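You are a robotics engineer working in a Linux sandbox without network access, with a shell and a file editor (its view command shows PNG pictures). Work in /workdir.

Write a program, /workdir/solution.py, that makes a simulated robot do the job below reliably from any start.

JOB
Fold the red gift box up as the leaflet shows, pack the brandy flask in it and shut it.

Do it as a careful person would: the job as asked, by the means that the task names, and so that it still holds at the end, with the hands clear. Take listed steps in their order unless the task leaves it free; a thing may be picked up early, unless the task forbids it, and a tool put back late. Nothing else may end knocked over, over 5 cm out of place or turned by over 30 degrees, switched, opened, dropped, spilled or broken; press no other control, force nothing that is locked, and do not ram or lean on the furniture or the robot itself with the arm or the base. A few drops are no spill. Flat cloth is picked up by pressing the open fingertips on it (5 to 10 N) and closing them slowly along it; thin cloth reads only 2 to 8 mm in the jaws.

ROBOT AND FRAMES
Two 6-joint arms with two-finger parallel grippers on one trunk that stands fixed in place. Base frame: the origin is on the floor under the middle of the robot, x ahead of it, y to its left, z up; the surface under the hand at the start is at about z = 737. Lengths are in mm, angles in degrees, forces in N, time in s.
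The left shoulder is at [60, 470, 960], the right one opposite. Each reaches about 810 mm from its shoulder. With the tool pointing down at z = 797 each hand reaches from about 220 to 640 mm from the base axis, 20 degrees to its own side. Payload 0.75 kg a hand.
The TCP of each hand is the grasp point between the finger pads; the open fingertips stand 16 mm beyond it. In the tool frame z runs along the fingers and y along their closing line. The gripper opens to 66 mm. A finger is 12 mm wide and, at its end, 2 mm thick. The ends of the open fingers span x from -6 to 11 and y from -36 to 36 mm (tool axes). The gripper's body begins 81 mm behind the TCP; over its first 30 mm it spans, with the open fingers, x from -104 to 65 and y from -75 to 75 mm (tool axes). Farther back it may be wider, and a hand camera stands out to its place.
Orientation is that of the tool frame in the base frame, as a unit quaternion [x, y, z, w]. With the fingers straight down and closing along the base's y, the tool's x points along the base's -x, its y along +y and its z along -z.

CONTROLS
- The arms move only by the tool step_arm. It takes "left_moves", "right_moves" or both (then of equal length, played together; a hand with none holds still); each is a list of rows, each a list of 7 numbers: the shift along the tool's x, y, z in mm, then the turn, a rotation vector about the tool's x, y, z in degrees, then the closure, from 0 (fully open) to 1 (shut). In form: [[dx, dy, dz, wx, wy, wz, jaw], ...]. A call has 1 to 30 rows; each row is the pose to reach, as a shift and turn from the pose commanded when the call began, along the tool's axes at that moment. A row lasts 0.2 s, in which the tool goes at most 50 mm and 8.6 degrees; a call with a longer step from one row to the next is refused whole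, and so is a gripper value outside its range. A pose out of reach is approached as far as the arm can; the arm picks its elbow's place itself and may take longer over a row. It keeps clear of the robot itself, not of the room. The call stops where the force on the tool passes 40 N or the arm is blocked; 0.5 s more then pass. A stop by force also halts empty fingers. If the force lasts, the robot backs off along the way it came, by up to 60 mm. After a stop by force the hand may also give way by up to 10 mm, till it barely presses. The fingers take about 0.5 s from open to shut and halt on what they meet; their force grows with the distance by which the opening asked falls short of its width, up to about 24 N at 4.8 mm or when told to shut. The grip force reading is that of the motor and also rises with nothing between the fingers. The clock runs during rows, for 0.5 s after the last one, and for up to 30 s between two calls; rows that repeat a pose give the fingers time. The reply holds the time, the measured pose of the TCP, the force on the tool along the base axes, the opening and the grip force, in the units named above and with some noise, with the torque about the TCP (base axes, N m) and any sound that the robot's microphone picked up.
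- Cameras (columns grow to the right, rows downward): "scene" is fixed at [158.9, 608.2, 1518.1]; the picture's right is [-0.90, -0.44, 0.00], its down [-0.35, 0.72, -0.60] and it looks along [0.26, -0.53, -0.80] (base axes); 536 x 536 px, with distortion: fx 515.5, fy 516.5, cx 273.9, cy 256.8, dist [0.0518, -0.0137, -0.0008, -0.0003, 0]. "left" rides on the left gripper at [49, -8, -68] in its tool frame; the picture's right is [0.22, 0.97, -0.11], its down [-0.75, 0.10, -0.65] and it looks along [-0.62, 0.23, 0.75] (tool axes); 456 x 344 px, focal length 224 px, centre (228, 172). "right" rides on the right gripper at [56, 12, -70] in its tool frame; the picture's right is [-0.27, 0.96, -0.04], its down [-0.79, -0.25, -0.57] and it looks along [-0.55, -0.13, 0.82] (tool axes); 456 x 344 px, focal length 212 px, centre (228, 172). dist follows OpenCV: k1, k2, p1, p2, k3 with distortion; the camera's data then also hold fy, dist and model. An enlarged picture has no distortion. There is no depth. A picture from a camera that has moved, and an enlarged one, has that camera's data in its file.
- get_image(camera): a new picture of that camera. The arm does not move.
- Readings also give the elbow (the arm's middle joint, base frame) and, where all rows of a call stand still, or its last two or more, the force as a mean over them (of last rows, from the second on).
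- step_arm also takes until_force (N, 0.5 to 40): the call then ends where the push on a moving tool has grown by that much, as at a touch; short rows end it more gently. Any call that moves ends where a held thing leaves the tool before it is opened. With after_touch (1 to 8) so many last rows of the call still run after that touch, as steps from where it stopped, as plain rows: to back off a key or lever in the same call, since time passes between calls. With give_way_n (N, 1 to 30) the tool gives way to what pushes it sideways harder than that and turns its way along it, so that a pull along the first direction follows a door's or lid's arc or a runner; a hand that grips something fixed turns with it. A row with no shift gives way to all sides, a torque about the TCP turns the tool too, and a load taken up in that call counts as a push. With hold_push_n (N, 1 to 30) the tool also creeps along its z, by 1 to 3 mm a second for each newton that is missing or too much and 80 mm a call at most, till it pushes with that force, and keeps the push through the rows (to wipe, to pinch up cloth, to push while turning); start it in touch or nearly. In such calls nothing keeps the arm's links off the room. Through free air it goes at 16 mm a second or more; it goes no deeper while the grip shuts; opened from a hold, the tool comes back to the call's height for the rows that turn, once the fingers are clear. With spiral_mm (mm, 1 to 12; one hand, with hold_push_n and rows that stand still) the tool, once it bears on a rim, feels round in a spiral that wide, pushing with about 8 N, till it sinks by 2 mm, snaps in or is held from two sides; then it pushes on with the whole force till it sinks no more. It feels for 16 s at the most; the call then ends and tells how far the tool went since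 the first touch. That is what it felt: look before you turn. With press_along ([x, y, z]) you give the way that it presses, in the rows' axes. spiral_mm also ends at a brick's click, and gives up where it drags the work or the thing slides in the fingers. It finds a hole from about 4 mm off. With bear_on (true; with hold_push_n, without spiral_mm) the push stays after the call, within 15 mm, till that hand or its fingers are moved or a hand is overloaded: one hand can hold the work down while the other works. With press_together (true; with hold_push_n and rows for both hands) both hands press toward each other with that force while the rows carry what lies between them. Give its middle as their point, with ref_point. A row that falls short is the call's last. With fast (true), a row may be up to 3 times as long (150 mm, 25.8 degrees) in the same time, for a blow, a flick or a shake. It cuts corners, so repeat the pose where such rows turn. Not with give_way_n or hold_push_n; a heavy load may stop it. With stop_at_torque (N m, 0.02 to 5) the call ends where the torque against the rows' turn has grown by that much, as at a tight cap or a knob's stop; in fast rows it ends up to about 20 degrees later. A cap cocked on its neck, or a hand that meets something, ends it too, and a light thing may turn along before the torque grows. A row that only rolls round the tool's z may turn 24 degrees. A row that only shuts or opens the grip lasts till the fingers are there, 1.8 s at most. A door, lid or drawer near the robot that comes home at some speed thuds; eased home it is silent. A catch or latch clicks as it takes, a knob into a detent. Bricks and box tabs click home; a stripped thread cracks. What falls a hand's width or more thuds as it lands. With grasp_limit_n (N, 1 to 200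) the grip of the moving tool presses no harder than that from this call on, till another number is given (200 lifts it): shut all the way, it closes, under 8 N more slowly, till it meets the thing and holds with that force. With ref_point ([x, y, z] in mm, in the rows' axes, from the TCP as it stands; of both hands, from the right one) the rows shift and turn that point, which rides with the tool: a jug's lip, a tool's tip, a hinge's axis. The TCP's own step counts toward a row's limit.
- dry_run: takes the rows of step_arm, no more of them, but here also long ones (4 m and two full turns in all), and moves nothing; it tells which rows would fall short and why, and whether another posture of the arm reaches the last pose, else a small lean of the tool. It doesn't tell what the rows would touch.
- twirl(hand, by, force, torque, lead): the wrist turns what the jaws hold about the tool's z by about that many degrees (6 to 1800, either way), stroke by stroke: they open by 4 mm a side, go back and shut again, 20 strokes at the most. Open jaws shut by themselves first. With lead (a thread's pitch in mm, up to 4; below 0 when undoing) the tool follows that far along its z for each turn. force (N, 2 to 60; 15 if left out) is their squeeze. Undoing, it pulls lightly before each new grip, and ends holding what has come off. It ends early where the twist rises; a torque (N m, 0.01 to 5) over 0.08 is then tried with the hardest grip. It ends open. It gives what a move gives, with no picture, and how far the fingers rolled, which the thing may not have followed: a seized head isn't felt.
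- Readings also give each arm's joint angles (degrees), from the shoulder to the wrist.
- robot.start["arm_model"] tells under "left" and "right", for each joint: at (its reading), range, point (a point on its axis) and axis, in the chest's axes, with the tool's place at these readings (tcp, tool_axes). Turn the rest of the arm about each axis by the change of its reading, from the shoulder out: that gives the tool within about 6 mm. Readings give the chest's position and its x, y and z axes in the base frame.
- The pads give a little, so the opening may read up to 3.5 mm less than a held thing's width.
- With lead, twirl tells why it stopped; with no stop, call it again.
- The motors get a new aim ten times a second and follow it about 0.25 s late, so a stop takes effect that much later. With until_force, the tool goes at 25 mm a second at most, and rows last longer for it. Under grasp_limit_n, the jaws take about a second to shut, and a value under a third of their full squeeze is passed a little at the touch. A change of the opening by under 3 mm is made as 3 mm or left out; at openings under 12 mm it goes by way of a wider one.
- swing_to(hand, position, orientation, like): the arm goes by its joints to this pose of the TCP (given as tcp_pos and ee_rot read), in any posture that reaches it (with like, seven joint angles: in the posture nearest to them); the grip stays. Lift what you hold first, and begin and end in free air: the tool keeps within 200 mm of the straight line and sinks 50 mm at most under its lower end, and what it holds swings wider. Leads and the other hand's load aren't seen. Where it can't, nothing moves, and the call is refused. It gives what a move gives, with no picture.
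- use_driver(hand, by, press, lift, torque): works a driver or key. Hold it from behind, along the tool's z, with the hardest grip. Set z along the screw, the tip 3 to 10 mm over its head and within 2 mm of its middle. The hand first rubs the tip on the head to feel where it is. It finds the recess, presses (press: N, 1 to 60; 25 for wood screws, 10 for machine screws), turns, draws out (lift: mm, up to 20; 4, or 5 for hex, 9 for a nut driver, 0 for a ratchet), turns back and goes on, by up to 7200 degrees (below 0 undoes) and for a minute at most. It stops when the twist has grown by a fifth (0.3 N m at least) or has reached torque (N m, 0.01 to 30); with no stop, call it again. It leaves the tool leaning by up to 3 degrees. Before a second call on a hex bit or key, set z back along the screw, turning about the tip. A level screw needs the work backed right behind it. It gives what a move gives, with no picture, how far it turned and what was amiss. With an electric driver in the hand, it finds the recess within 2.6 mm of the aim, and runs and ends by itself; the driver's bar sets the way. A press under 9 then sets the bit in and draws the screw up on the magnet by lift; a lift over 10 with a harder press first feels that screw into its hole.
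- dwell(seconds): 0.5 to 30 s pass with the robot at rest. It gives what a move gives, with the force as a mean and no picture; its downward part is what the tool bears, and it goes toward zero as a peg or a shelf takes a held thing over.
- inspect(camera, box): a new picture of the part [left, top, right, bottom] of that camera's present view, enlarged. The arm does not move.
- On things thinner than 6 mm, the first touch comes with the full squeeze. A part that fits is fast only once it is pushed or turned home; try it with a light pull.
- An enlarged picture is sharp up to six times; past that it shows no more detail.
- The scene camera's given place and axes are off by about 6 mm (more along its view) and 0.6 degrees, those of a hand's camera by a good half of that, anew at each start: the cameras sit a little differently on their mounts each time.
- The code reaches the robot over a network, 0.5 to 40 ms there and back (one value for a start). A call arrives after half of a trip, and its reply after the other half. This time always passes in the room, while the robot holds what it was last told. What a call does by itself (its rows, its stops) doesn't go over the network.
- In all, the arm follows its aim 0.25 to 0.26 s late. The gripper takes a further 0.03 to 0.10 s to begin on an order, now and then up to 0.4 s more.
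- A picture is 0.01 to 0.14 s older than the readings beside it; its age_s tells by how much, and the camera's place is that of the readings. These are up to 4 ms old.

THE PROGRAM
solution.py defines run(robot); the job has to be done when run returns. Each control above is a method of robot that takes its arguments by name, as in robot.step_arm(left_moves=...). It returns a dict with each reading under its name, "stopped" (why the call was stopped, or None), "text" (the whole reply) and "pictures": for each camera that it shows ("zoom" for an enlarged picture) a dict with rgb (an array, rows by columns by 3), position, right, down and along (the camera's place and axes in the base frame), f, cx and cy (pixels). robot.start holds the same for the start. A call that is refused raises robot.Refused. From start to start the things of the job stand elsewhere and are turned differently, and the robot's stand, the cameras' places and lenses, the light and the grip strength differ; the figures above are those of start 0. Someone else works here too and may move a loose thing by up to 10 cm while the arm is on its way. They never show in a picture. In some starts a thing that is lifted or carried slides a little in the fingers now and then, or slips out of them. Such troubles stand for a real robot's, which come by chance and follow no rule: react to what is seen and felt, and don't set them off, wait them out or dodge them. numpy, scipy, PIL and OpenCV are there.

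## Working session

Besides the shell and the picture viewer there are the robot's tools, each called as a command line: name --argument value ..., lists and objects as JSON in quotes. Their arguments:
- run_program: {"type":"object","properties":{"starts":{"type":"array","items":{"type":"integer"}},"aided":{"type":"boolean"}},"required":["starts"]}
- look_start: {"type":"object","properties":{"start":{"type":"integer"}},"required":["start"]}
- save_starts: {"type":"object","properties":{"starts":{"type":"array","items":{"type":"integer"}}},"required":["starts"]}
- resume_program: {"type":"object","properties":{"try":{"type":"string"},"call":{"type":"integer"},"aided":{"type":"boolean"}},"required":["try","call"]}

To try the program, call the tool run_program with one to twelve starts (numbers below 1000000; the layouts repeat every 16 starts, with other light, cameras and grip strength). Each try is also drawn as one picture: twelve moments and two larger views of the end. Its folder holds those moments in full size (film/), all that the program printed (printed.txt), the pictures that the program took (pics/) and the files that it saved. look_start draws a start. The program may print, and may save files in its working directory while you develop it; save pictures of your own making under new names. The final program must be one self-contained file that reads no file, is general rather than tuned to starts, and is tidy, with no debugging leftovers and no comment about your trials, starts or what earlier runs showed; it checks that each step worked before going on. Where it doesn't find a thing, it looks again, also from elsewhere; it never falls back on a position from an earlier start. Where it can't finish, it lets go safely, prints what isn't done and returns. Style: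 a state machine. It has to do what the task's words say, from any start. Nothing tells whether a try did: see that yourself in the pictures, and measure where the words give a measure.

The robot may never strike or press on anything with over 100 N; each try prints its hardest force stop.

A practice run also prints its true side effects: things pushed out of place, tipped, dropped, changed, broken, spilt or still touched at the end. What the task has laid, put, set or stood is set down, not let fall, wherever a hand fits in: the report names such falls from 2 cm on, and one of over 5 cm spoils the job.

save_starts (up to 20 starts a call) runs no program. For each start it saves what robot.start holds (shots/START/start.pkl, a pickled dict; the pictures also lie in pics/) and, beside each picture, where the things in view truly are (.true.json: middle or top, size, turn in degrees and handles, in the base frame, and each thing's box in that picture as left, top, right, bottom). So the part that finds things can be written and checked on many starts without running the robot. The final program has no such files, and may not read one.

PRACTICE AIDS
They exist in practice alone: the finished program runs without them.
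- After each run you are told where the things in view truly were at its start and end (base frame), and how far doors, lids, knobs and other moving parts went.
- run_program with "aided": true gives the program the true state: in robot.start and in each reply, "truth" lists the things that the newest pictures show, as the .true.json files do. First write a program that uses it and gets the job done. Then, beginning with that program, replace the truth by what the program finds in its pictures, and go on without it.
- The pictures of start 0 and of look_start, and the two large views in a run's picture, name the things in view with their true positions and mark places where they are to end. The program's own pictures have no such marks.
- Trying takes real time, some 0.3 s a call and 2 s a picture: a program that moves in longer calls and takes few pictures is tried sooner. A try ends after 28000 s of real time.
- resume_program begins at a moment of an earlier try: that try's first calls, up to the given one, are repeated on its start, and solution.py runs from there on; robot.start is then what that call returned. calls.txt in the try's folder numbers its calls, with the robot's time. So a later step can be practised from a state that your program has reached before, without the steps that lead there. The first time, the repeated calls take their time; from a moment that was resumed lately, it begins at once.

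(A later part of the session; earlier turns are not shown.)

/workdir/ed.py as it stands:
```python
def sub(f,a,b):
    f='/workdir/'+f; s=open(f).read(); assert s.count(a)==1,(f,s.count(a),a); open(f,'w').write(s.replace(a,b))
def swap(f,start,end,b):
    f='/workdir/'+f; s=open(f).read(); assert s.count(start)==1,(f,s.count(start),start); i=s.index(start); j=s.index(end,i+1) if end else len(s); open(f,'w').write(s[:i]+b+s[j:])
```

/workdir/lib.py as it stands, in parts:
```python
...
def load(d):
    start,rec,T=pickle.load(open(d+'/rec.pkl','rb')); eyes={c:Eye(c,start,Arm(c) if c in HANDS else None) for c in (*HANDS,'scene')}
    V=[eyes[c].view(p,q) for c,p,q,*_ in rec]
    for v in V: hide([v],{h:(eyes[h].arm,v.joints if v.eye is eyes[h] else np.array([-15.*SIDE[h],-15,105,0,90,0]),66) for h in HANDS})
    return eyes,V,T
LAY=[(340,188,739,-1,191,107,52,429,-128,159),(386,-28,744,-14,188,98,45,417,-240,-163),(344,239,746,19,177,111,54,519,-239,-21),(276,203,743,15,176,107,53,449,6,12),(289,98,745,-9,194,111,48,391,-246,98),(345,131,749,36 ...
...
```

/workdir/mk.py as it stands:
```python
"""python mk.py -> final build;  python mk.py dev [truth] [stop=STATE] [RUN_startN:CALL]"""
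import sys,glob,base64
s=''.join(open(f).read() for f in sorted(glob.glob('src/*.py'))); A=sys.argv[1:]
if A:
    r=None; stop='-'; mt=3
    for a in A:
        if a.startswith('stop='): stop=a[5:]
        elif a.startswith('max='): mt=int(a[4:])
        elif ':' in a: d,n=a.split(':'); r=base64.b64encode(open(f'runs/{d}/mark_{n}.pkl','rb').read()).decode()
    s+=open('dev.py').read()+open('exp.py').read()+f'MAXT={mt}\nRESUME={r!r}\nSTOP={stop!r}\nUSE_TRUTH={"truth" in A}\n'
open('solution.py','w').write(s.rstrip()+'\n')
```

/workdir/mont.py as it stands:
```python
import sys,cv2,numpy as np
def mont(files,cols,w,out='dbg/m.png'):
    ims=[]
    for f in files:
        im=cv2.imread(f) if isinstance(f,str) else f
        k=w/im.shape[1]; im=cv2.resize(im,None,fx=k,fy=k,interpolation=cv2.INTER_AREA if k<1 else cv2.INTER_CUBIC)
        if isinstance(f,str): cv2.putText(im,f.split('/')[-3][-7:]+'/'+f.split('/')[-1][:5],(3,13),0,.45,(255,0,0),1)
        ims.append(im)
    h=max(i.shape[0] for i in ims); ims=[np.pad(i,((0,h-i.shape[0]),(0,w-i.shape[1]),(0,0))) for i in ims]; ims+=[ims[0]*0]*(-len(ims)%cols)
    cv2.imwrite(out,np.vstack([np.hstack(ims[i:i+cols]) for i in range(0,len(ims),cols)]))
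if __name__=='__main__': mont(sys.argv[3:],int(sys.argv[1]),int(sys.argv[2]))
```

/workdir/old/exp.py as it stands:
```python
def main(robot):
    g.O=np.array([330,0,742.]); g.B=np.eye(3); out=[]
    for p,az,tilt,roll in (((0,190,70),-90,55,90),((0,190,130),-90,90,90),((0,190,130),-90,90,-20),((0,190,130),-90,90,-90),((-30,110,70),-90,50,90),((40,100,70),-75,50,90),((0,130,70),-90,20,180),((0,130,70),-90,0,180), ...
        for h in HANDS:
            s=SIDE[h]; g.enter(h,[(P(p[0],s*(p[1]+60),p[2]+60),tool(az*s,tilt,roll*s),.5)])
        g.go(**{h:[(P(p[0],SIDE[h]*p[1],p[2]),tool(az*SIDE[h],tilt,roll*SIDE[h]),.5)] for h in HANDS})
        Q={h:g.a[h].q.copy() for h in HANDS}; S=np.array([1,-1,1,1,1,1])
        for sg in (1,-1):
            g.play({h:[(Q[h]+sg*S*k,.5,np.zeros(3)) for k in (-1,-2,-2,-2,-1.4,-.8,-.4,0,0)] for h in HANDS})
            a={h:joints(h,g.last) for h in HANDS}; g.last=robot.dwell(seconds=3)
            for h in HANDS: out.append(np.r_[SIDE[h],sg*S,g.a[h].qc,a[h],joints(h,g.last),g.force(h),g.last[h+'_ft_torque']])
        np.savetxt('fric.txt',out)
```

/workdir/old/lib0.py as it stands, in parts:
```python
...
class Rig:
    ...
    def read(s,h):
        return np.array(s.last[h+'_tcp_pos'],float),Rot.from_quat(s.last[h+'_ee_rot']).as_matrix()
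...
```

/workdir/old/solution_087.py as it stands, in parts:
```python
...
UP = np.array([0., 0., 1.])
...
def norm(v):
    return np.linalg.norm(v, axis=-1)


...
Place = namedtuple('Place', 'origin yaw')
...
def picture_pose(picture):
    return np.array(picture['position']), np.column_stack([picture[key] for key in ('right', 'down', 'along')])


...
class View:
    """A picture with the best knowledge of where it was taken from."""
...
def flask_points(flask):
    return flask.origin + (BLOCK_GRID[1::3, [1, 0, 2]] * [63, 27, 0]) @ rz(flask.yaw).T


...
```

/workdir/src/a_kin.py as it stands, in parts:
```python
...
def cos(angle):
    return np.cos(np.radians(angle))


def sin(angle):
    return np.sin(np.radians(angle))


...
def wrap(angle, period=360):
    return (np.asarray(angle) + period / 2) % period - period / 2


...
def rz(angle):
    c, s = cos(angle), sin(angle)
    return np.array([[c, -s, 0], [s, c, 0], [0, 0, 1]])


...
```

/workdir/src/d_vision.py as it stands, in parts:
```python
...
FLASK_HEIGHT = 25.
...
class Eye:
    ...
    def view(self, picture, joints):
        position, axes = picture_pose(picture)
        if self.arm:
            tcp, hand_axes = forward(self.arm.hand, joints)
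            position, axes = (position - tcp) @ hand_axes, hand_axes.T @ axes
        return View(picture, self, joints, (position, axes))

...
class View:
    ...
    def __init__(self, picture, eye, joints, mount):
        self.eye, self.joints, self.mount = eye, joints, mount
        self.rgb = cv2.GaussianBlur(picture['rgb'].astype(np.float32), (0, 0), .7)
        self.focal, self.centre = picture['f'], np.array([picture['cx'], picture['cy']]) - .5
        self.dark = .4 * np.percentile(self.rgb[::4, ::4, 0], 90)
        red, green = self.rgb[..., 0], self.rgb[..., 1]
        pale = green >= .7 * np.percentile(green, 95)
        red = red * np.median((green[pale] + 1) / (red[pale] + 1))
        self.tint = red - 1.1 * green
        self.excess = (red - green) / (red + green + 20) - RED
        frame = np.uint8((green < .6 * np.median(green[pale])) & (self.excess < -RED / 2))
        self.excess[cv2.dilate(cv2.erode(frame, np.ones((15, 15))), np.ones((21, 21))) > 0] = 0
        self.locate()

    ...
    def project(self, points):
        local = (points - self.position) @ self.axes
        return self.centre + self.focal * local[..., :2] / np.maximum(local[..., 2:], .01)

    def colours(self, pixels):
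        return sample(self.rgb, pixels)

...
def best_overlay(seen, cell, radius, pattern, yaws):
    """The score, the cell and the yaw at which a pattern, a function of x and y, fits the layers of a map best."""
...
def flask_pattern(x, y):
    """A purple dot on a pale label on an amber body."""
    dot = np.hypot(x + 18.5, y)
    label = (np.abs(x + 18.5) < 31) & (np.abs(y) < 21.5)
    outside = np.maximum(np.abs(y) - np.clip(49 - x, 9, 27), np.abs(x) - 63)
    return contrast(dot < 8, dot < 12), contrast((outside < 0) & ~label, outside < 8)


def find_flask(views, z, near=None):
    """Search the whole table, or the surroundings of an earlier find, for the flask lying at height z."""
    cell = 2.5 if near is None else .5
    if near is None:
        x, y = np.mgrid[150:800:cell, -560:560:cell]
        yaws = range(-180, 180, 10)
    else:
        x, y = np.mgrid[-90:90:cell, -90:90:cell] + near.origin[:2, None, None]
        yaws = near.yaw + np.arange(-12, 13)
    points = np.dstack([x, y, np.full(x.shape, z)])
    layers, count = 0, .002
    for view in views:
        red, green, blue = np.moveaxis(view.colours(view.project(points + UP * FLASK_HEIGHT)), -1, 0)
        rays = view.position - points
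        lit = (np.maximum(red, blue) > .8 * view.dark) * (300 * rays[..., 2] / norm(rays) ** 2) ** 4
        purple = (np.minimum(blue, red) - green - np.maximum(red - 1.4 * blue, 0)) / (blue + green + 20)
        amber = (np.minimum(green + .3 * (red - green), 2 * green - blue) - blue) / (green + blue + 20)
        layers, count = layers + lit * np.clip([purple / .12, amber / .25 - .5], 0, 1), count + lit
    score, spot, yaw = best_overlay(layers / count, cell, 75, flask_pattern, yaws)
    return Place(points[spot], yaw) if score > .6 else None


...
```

View /workdir/dbg/m.png

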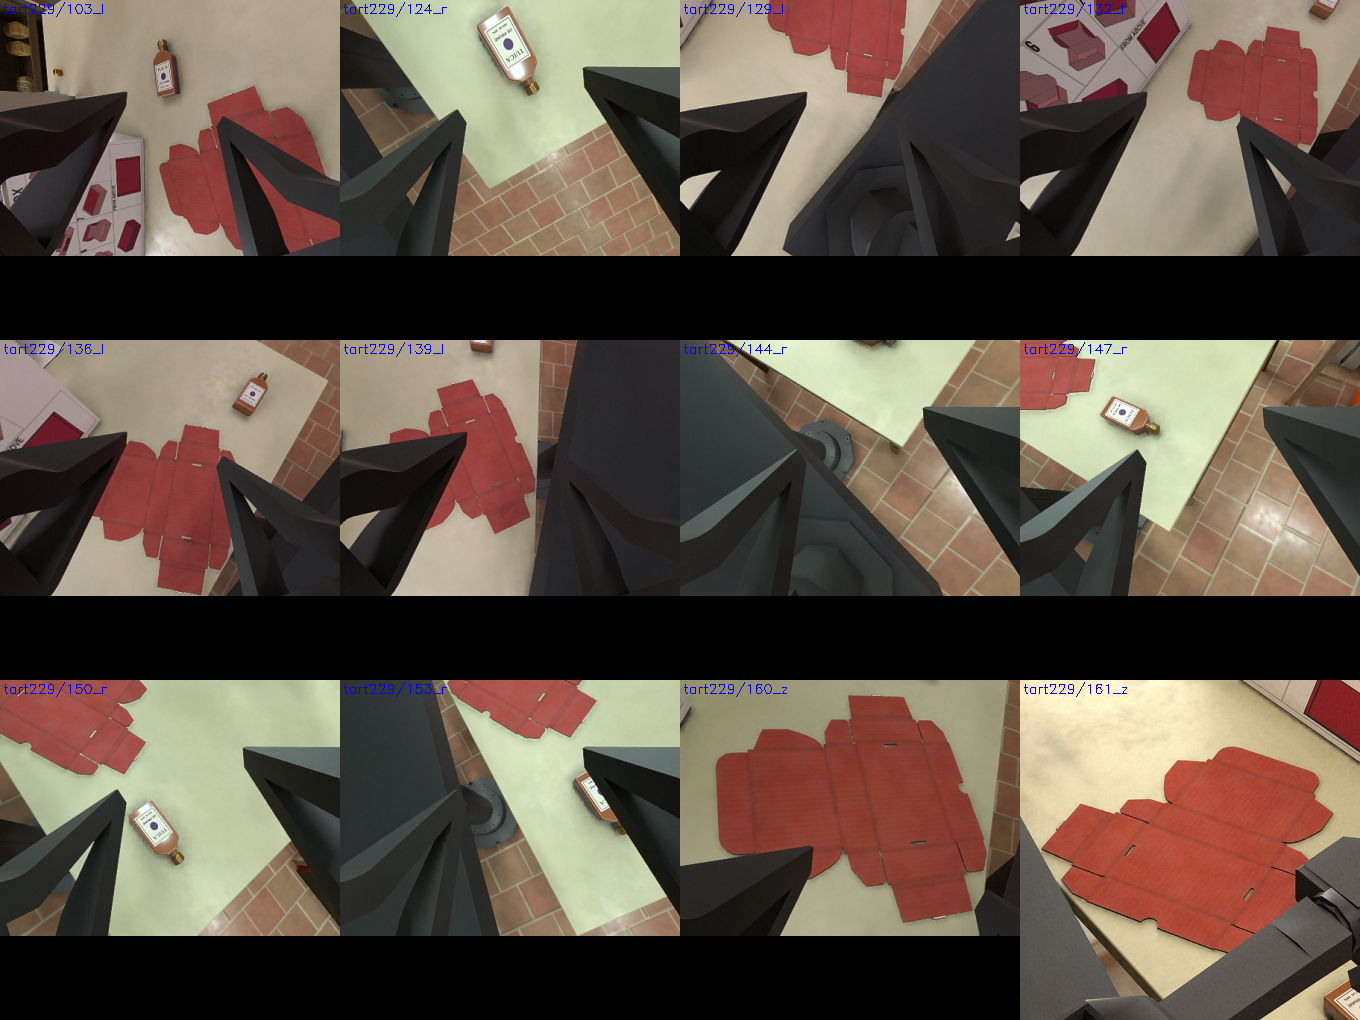

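View /workdir/runs/087_start227/film.png

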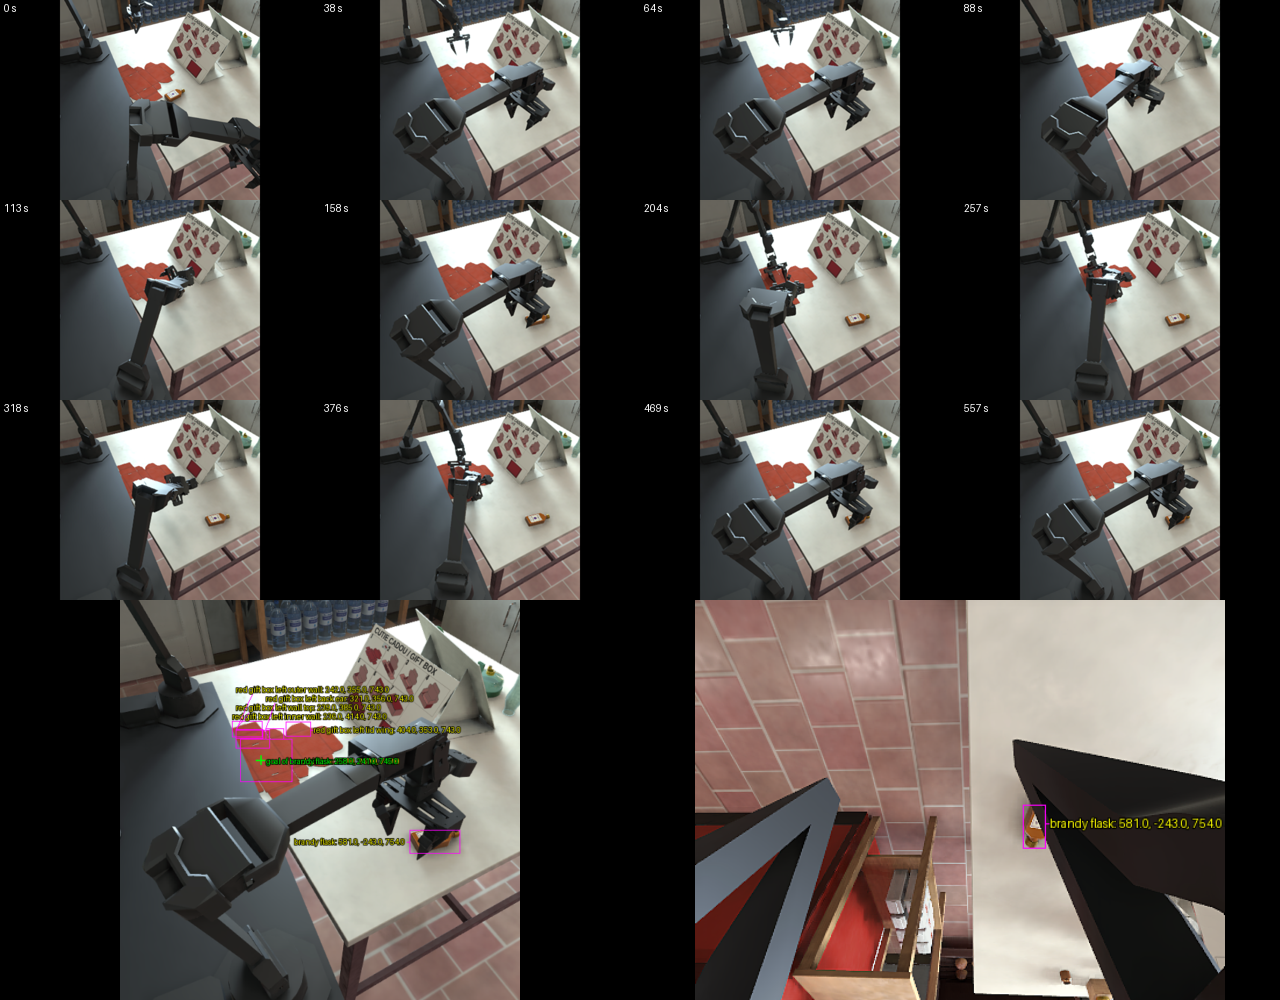

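View /workdir/runs/087_start226/film.png

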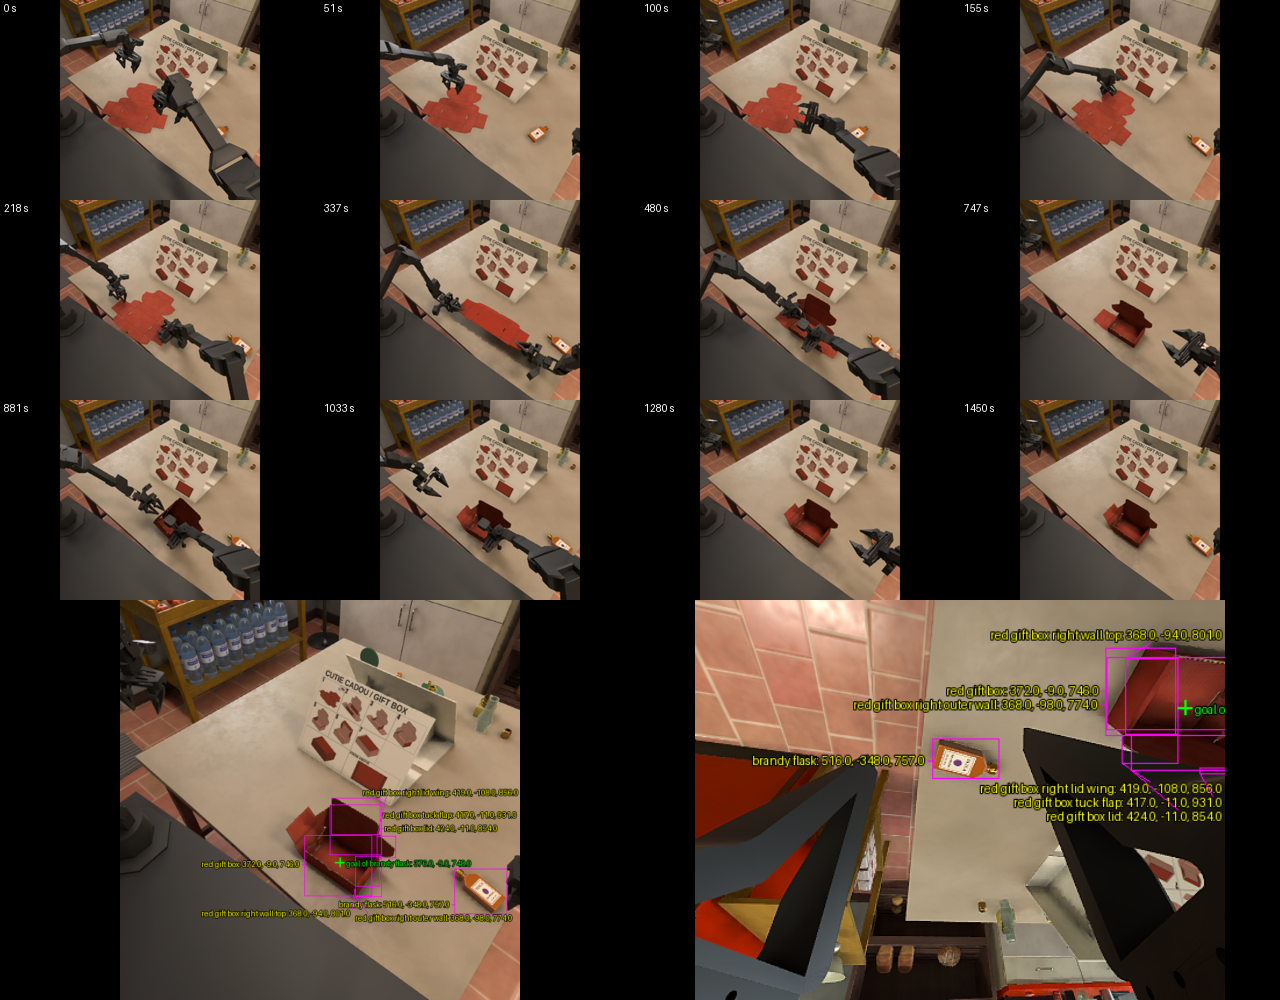

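```bash
cd /workdir
cat > t35.py <<'E'
"""flask crops from survey pictures: python t35.py -> dbg/flask_views.pkl (file,start)"""
from lib import *
class E0:
    arm=None
    def pose(s,j,m): return m
def vw(f):
    p=json.load(open(f[:-3]+'json')); p['rgb']=cv2.imread(f)[...,::-1]; return View(p,E0(),None,picture_pose(p))
def items():
    seen=set()
    for d in sorted(glob.glob('runs/0[78][0-9]_start*'),reverse=True):
        s=int(d.split('start')[1]); F=sorted(glob.glob(d+'/pics/*_left.png')+glob.glob(d+'/pics/*_right.png'),key=lambda f:int(f.split('/')[-1].split('_')[0]))
        F=[f for f in F if 0<int(f.split('/')[-1].split('_')[0])<100]
        if s in seen or len(F)<15 or 'swing_to' not in open(d+'/calls.txt').readline(): continue
        seen.add(s); L=LAY[s%16]; fl=Place(np.array([L[7],L[8],L[2]-1.5]),L[9])
        for f in F:
            p=json.load(open(f[:-3]+'json')); pos,ax=picture_pose(p); loc=(flask_points(fl)+UP*20-pos)@ax; u=[p['cx'],p['cy']]+p['f']*loc[:,:2]/loc[:,2:]
            if (loc[:,2]>0).all() and (u>15).all() and (u<[440,200]).all() and norm(fl.origin-pos)<450: yield f,s,fl
if __name__=='__main__':
    I=list(items()); print(len(I),len({s for _,s,_ in I}))
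E
python t35.py; ls runs | cut -c1-3 | uniq -c | tail -n 20 | tr '\n' ' '; du -sh runs
```

```text
111 60
      1 068       1 069       1 070       4 071       6 072       8 073       1 074       1 075      12 076      12 077      12 078       1 079      12 080       5 081       1 082       1 083       1 084      12 085       1 086      12 087 5.2G	runs
```

```bash
cd /workdir && cat > t36.py <<'E'
"""compare flask detectors on single views"""
from t35 import *
def later():
    seen=set()
    for d in sorted(glob.glob('runs/0[78][0-9]_start*'),reverse=True):
        s=int(d.split('start')[1]); F=sorted(glob.glob(d+'/pics/*.png'),key=lambda f:int(f.split('/')[-1].split('_')[0]))
        if s in seen or len(F)<30 or 'swing_to' not in open(d+'/calls.txt').readline(): continue
        seen.add(s); G=[f for f in F if int(f.split('/')[-1].split('_')[0])>100 and 'zoom' not in f]
        for f in G[:10 if s==229 else 7]: yield f,s,None
def lay_old(v,c):
    red,green,blue=np.moveaxis(c,-1,0)
    purple=(np.minimum(blue,red)-green-np.maximum(red-1.4*blue,0))/(blue+green+20)
    amber=(np.minimum(green+.3*(red-green),2*green-blue)-blue)/(green+blue+20)
    return np.clip([purple/.12,amber/.25-.5],0,1)
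def lay_new(v,c):
    w=cv2.blur(cv2.dilate(c,np.ones((17,17))),(5,5)); return lay_old(v,c*200/(w+1))
def score(v,z,lay):
    x,y=np.mgrid[150:800:2.5,-560:200:2.5]; P=np.dstack([x,y,np.full(x.shape,z)]); c=v.colours(v.project(P+UP*25))
    rays=v.position-P; lit=(np.maximum(c[...,0],c[...,2])>.8*v.dark)*(300*rays[...,2]/norm(rays)**2)**4
    Ls=lit*lay(v,c)/(lit+.002); sc,spot,yaw=best_overlay(Ls,2.5,75,flask_pattern,range(-180,180,10))
    g=np.mgrid[-75:76:1.,-40:41:1.]; Q=P[spot]+UP*25+np.dstack([g[0],g[1],0*g[0]])@rz(yaw).T
    t=np.arange(-75,77.5,2.5); X,Y=np.meshgrid(t,t,indexing='ij'); K=flask_pattern(X*cos(yaw)+Y*sin(yaw),Y*cos(yaw)-X*sin(yaw))
    s0=cv2.filter2D(np.float32(Ls[0]),-1,np.float32(K[0]),borderType=0)[spot]
    return sc,s0,P[spot],yaw,np.uint8(v.colours(v.project(Q))[...,::-1])
if __name__=='__main__':
    cv2.setNumThreads(1); I=list(items())+list(later()); k=int(sys.argv[1]); R=[]
    for f,s,fl in I[k::2]:
        v=vw(f); R.append((f,s,fl and tuple(fl),[score(v,LAY[s%16][2]-1.5,l) for l in (lay_old,lay_new)]))
    pickle.dump(R,open(f'dbg/fl{k}.pkl','wb')); print(len(I))
E
time (python t36.py 0 & python t36.py 1; wait)
cat > t37.py <<'E'
from lib import *
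R=sum((pickle.load(open(f'dbg/fl{k}.pkl','rb')) for k in (0,1)),[])
for j in (0,1): print(np.histogram([r[3][j][0] for r in R],np.arange(0,2.01,.1))[0])
j=int(sys.argv[1]); R.sort(key=lambda r:r[3][j][0]); ims=[]
for r in R[int(sys.argv[2]):][:96]:
    im=np.pad(r[3][j][4],((24,0),(0,0),(0,0))).copy()
    cv2.putText(im,f"{r[1]}/{r[0].split('/')[-1][:5]}",(1,10),0,.35,(255,255,255)); cv2.putText(im,f"{r[3][0][0]:.2f} {r[3][1][0]:.2f} {r[3][j][1]:.1f}".replace('0.','.'),(1,21),0,.35,(0,255,255)); ims.append(im)
mont(ims,16,81)
E
python t37.py 1 0
```

```text
538
538
[47 27 17 29  4  7  8 20 19 37 50 65 71 73 43 16  5  0  0  0]
[30 28 26 24 13  4 13 16 38 41 66 65 70 55 36 11  2  0  0  0]
real	2m40.225s
user	5m10.891s
sys	0m3.853s
```

View /workdir/dbg/m.png

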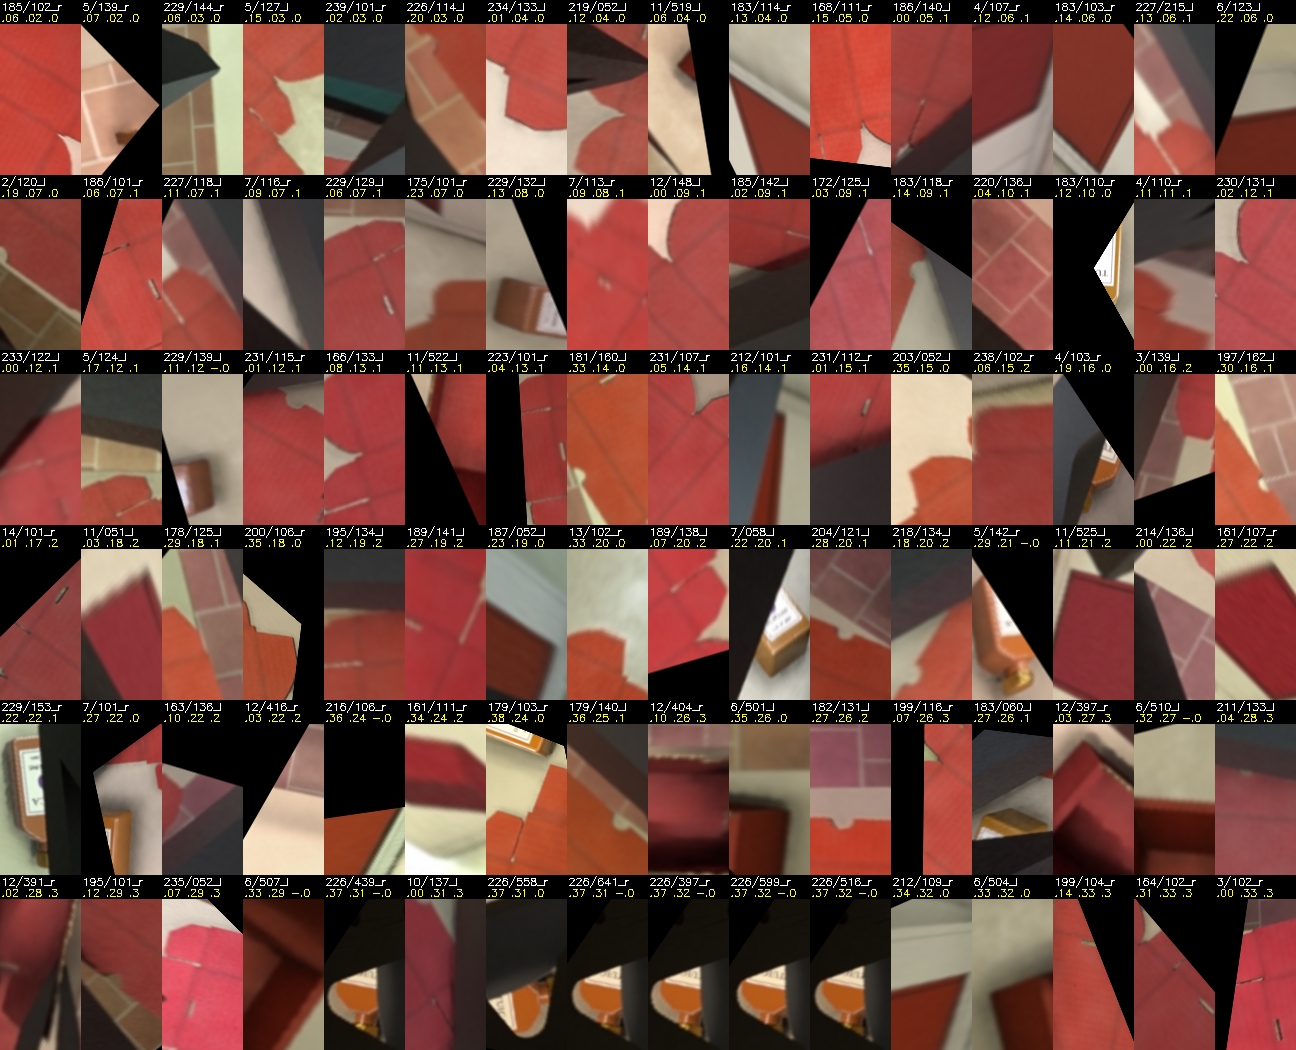

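```bash
cd /workdir && python t37.py 1 104
```

```text
[47 27 17 29  4  7  8 20 19 37 50 65 71 73 43 16  5  0  0  0]
[30 28 26 24 13  4 13 16 38 41 66 65 70 55 36 11  2  0  0  0]
```

View /workdir/dbg/m.png

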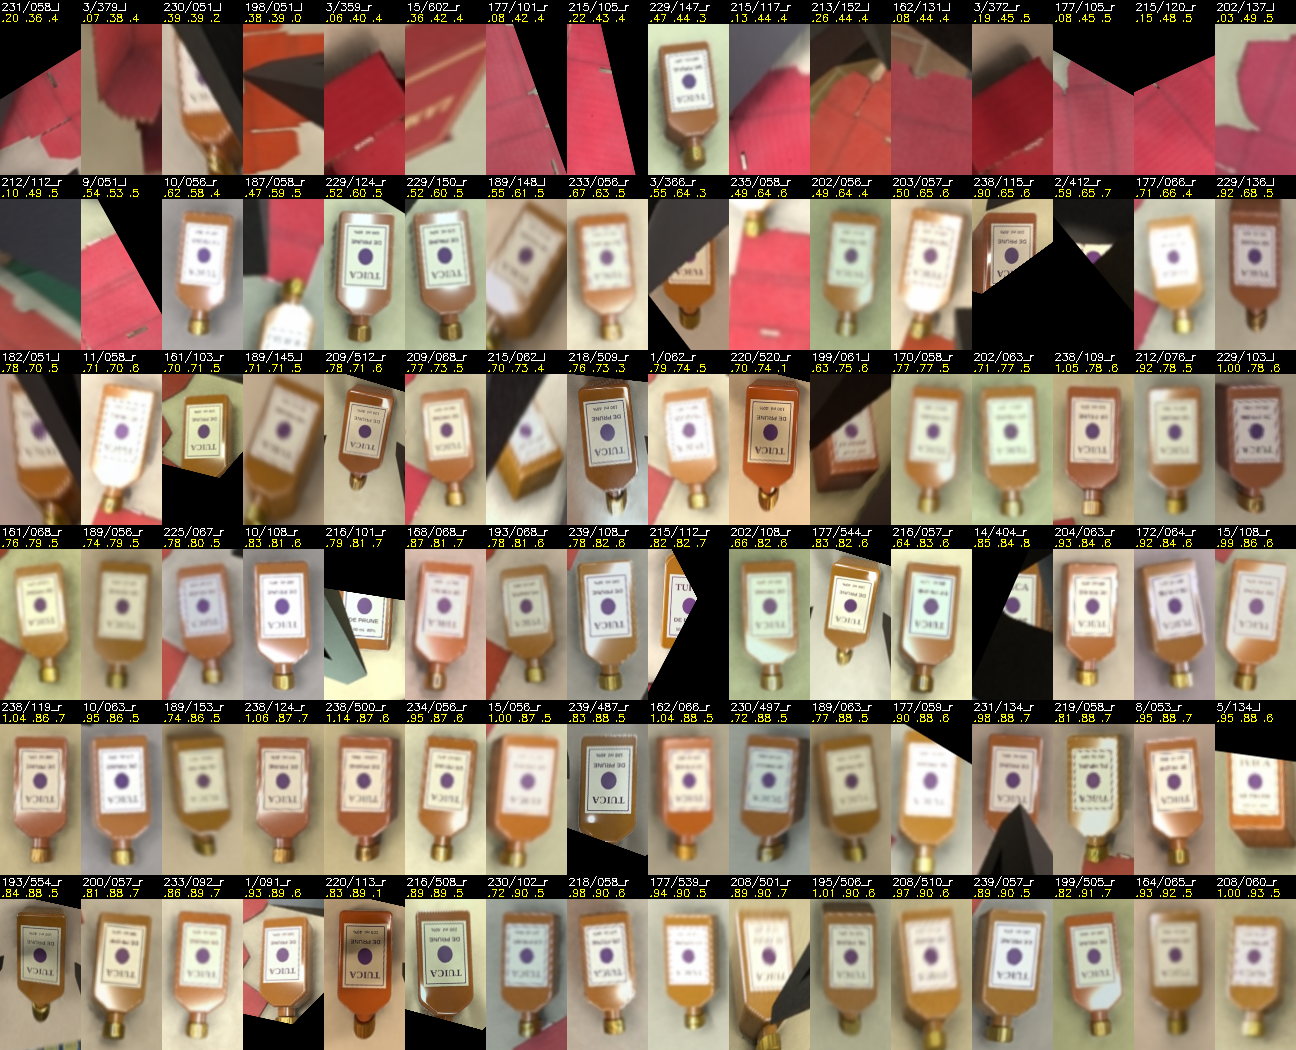

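```bash
cd /workdir && python - <<'E'
s=open('t36.py').read()
a=s.index('def lay_new'); b=s.index('def score')
s=s[:a]+'''def lay_new(v,c):
    label=cv2.morphologyEx(c,cv2.MORPH_CLOSE,np.ones((9,9)))
    r,g,b=np.moveaxis((c+5)/(label+5),-1,0)
    dot=np.minimum((.9-r)/.2,(b-g)/.05)*(label[...,1]>.7*label[...,0])*(label[...,0]>v.dark)
    return np.array([np.clip(dot,0,1),lay_old(v,c)[1]])
'''+s[b:]
s=s.replace("lit=(np.maximum(c[...,0],c[...,2])>.8*v.dark)","lit=((np.maximum(c[...,0],c[...,2]) if lay is lay_old else cv2.morphologyEx(c,cv2.MORPH_CLOSE,np.ones((9,9)))[...,0])>.8*v.dark)")
open('t36.py','w').write(s)
E
(python t36.py 0 & python t36.py 1; wait); python t37.py 1 88
```

```text
538
538
[47 27 17 29  4  7  8 20 19 37 50 65 71 73 43 16  5  0  0  0]
[ 22  18  22  25   9  13  10   5   8  11  28  40  76 109  88  39  14   1   0   0]
```

View /workdir/dbg/m.png

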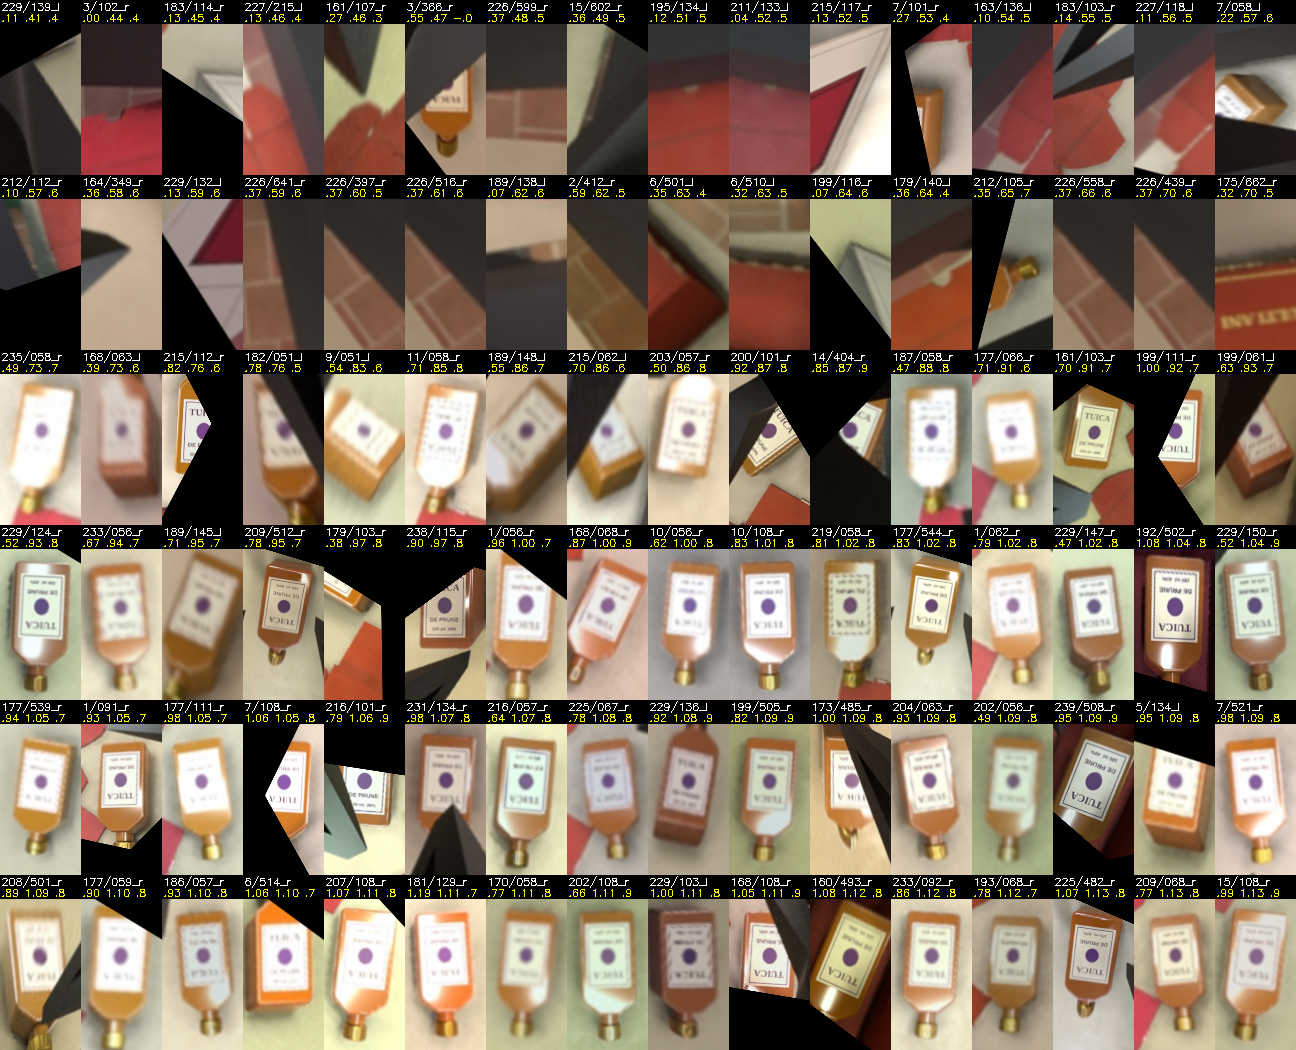

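```bash
cd /workdir && python - <<'E'
s=open('t36.py').read()
a=s.index('def lay_new'); b=s.index('def score')
s=s[:a]+'''def lay_new(v,c):
    label=cv2.morphologyEx(c,cv2.MORPH_CLOSE,np.ones((9,9)))
    r,g,b=np.moveaxis((c+5)/(label+5),-1,0)
    dot=np.minimum((.9-r)/.2,(b-np.maximum(g,.8*r))/.05)*(label[...,1]>np.maximum(.75*label[...,0],v.dark))
    gr=v.rgb[...,1]; white=np.median(v.rgb[gr>=.7*np.percentile(gr,95)],0)
    red,green,blue=np.moveaxis(c*white[1]/white,-1,0)
    amber=(np.minimum(green+.3*(red-green),2*green-blue)-blue)/(green+blue+20)
    return np.clip([dot,amber/.15-.3],0,1)
'''+s[b:]
open('t36.py','w').write(s)
E
cat > t38.py <<'E'
from t36 import *
R=sum((pickle.load(open(f'dbg/fl{k}.pkl','rb')) for k in (0,1)),[])
R=[r for r in R if r[3][1][0]>.85 and r[3][0][0]>.45 and norm(r[3][0][2]-r[3][1][2])<45]
def balanced(v,c):
    gr=v.rgb[...,1]; white=np.median(v.rgb[gr>=.7*np.percentile(gr,95)],0); return np.moveaxis(c*white[1]/white,-1,0)
def A(v,c): return lay_old(v,c)[1]
def B(v,c): return lay_new(v,c)[1]
def C(v,c):
    r,g,b=balanced(v,c); return np.clip(np.minimum((r-b)/(r+b+20)/.15-.4,(g-b)/(np.abs(r-b)+5)/.1+.5),0,1)
def D(v,c): return (A(v,c)+C(v,c))/2
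def F(v,c):
    r,g,b=balanced(v,c); return (A(v,c)+np.clip((r-b)/(r+b+20)/.15-.4,0,1))/2
t=np.arange(-110,112,2.5); X,Y=np.meshgrid(t,t,indexing='ij'); yaws=np.arange(-180,180,10)
K=np.array([flask_pattern(X*cos(a)+Y*sin(a)-18.5,Y*cos(a)-X*sin(a))[1] for a in yaws]); M=[]
for f,s,fl,S in R:
    v=vw(f); dot=S[1][2]-18.5*rz(S[1][3])[:,0]; c=v.colours(v.project(dot+np.dstack([X,Y,0*X+25]))); row=[]
    sc=np.array([(K*fn(v,c)).sum((1,2)) for fn in (A,B,C,D,F)]); y0=yaws[sc.sum(0).argmax()]; near=np.abs(wrap(yaws-y0))<=10
    M.append(sc[:,near].max(1)-sc[:,np.abs(wrap(yaws-y0))>=30].max(1))
M=np.array(M); np.set_printoptions(precision=2); print(len(M)); print(np.percentile(M,[1,3,10,50],axis=0))
for i in np.argsort(M.min(1))[:22]: print(R[i][0][5:],M[i])
E
python t38.py
```

```text
412
[[-0.02 -0.01 -0.04 -0.   -0.  ]
 [ 0.    0.01  0.    0.01  0.01]
 [ 0.05  0.05  0.04  0.05  0.05]
 [ 0.19  0.21  0.22  0.2   0.2 ]]
087_start239/pics/508_right.png [-0.02  0.08 -0.1  -0.02 -0.02]
073_start1/pics/480_right.png [ 0.06  0.05 -0.07 -0.   -0.03]
087_start234/pics/521_right.png [-0.06 -0.   -0.    0.01  0.01]
081_start207/pics/539_right.png [-0.03 -0.05  0.06  0.02  0.05]
085_start223/pics/538_right.png [ 0.05  0.04 -0.05  0.   -0.02]
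081_start197/pics/567_right.png [ 0.04  0.06 -0.04 -0.   -0.  ]
080_start198/pics/535_right.png [ 0.04 -0.01 -0.04  0.    0.  ]
085_start213/pics/576_right.png [-0.03 -0.03  0.02 -0.    0.07]
077_start172/pics/527_right.png [ 0.1   0.06 -0.03  0.04  0.02]
077_start160/pics/493_right.png [-0.03 -0.   -0.02 -0.01 -0.01]
077_start175/pics/556_right.png [ 0.02  0.04 -0.02  0.05  0.05]
077_start166/pics/521_right.png [ 0.26  0.21 -0.02  0.15  0.14]
087_start233/pics/520_right.png [-0.02 -0.02  0.05  0.02  0.09]
078_start178/pics/521_right.png [ 0.01 -0.02  0.01  0.01  0.01]
077_start163/pics/538_right.png [ 0.14  0.12 -0.01  0.11  0.11]
076_start15/pics/533_right.png [-0.01  0.02  0.07  0.03  0.07]
077_start174/pics/501_right.png [-0.    0.03  0.06  0.03  0.09]
087_start239/pics/115_right.png [ 0.15  0.14 -0.    0.07  0.06]
077_start161/pics/103_right.png [ 0.05 -0.    0.04  0.04  0.05]
085_start216/pics/101_right.png [0. 0. 0. 0. 0.]
076_start14/pics/404_right.png [0. 0. 0. 0. 0.]
087_start238/pics/115_right.png [0.01 0.   0.   0.   0.  ]
```

```bash
cd /workdir && cat > e.py <<'E'
from ed import *
sub('src/d_vision.py',"""        red, green, blue = np.moveaxis(view.colours(view.project(points + UP * FLASK_HEIGHT)), -1, 0)
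        rays = view.position - points
        lit = (np.maximum(red, blue) > .8 * view.dark) * (300 * rays[..., 2] / norm(rays) ** 2) ** 4
        purple = (np.minimum(blue, red) - green - np.maximum(red - 1.4 * blue, 0)) / (blue + green + 20)
        amber = (np.minimum(green + .3 * (red - green), 2 * green - blue) - blue) / (green + blue + 20)
        layers, count = layers + lit * np.clip([purple / .12, amber / .25 - .5], 0, 1), count + lit
""","""        lit, *marks = flask_marks(view, view.colours(view.project(points + UP * FLASK_HEIGHT)), cell)
        rays = view.position - points
        weight = lit * (300 * rays[..., 2] / norm(rays) ** 2) ** 4
        layers, count = layers + weight * np.clip(marks, 0, 1), count + weight
""")
sub('src/d_vision.py',"""def find_flask(views, z, near=None):""",'''def flask_marks(view, colours, cell):
    """Where a map of colours is lit, where it is darker and bluer than the paper round it, and where it is amber."""
    paper = cv2.morphologyEx(colours, cv2.MORPH_CLOSE, np.ones([round(22.5 / cell)] * 2))
    red, green, blue = np.moveaxis((colours + 5) / (paper + 5), -1, 0)
    purple = np.minimum((.9 - red) / .2, (blue - np.maximum(green, .8 * red)) / .05)
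    pale = paper[..., 1] > np.maximum(.75 * paper[..., 0], view.dark)
    red, green, blue = np.moveaxis(colours / view.white, -1, 0)
    amber = (np.minimum(green + .3 * (red - green), 2 * green - blue) - blue) / (green + blue + .1)
    return paper[..., 0] > .8 * view.dark, purple * pale, amber / .15 - .3


def find_flask(views, z, near=None):''')
sub('src/d_vision.py',"""        pale = green >= .7 * np.percentile(green, 95)
""","""        pale = green >= .7 * np.percentile(green, 95)
        self.white = np.median(self.rgb[pale], 0) + 1
""")
sub('src/d_vision.py',"return Place(points[spot], yaw) if score > .6 else None","return Place(points[spot], yaw) if score > .7 else None")
E
python e.py; python - <<'E'
s=open('t36.py').read()
a=s.index('def lay_new'); b=s.index('def score')
s=s[:a]+'''def lay_new(v,c): return np.clip(flask_marks(v,c,2.5)[1:],0,1)
'''+s[b:]
open('t36.py','w').write(s)
E
(python t36.py 0 & python t36.py 1; wait); python t37.py 1 104
```

```text
538
538
[47 27 17 29  4  7  8 20 19 37 50 65 71 73 43 16  5  0  0  0]
[ 24  18  21  33   8  12   4   4   9   7  14  34  53  88 102  71  31   5   0   0]
```

View /workdir/dbg/m.png

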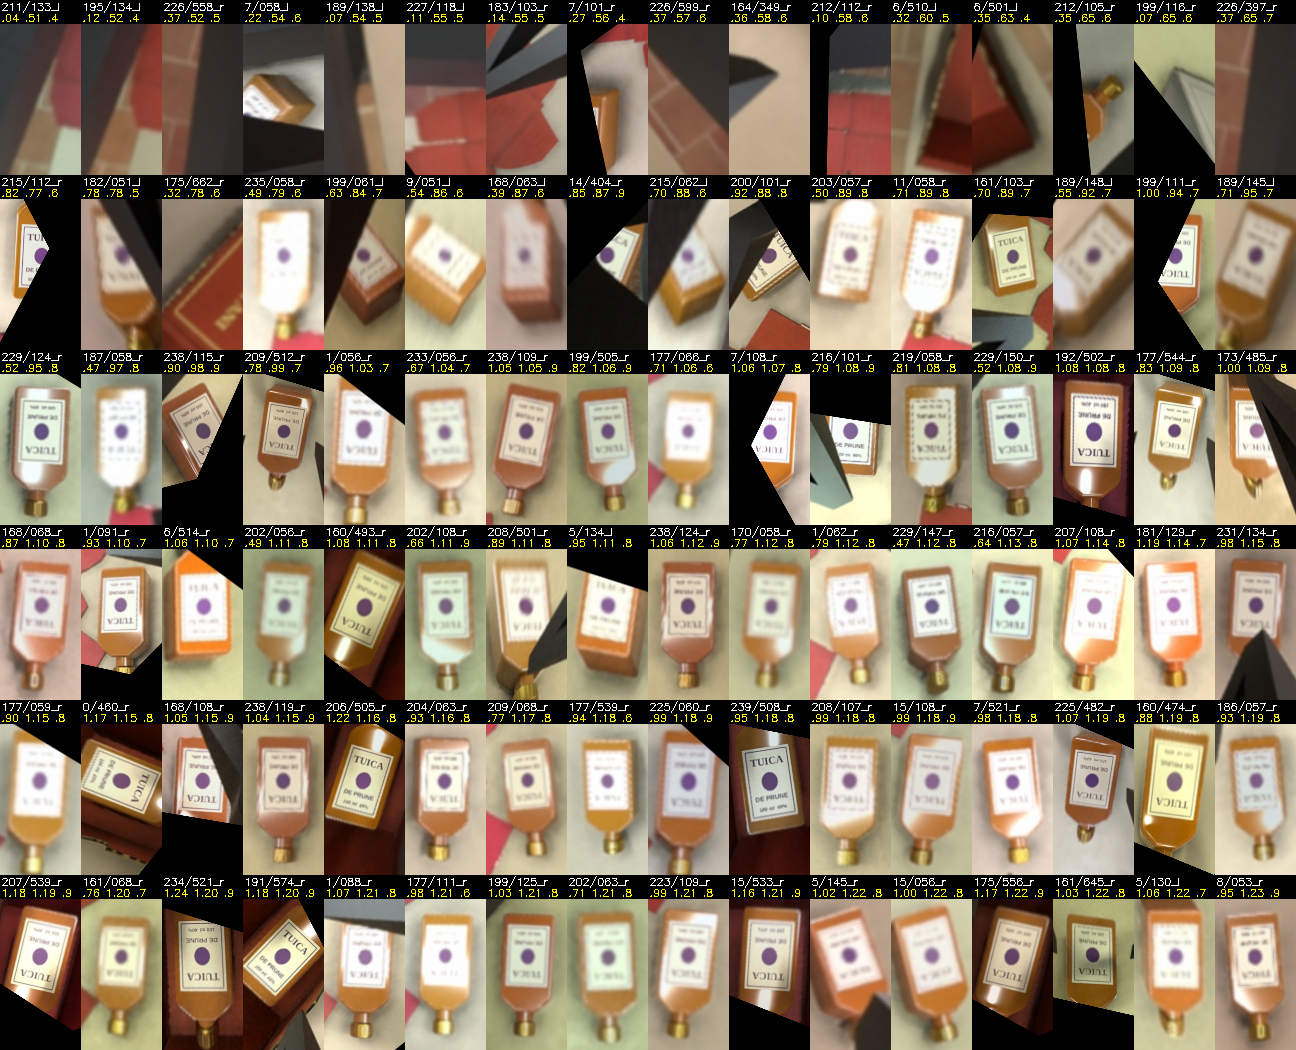

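```bash
cd /workdir
python mk.py dev max=2 "stop=fold the tuck"
```

```text
(no output)
```

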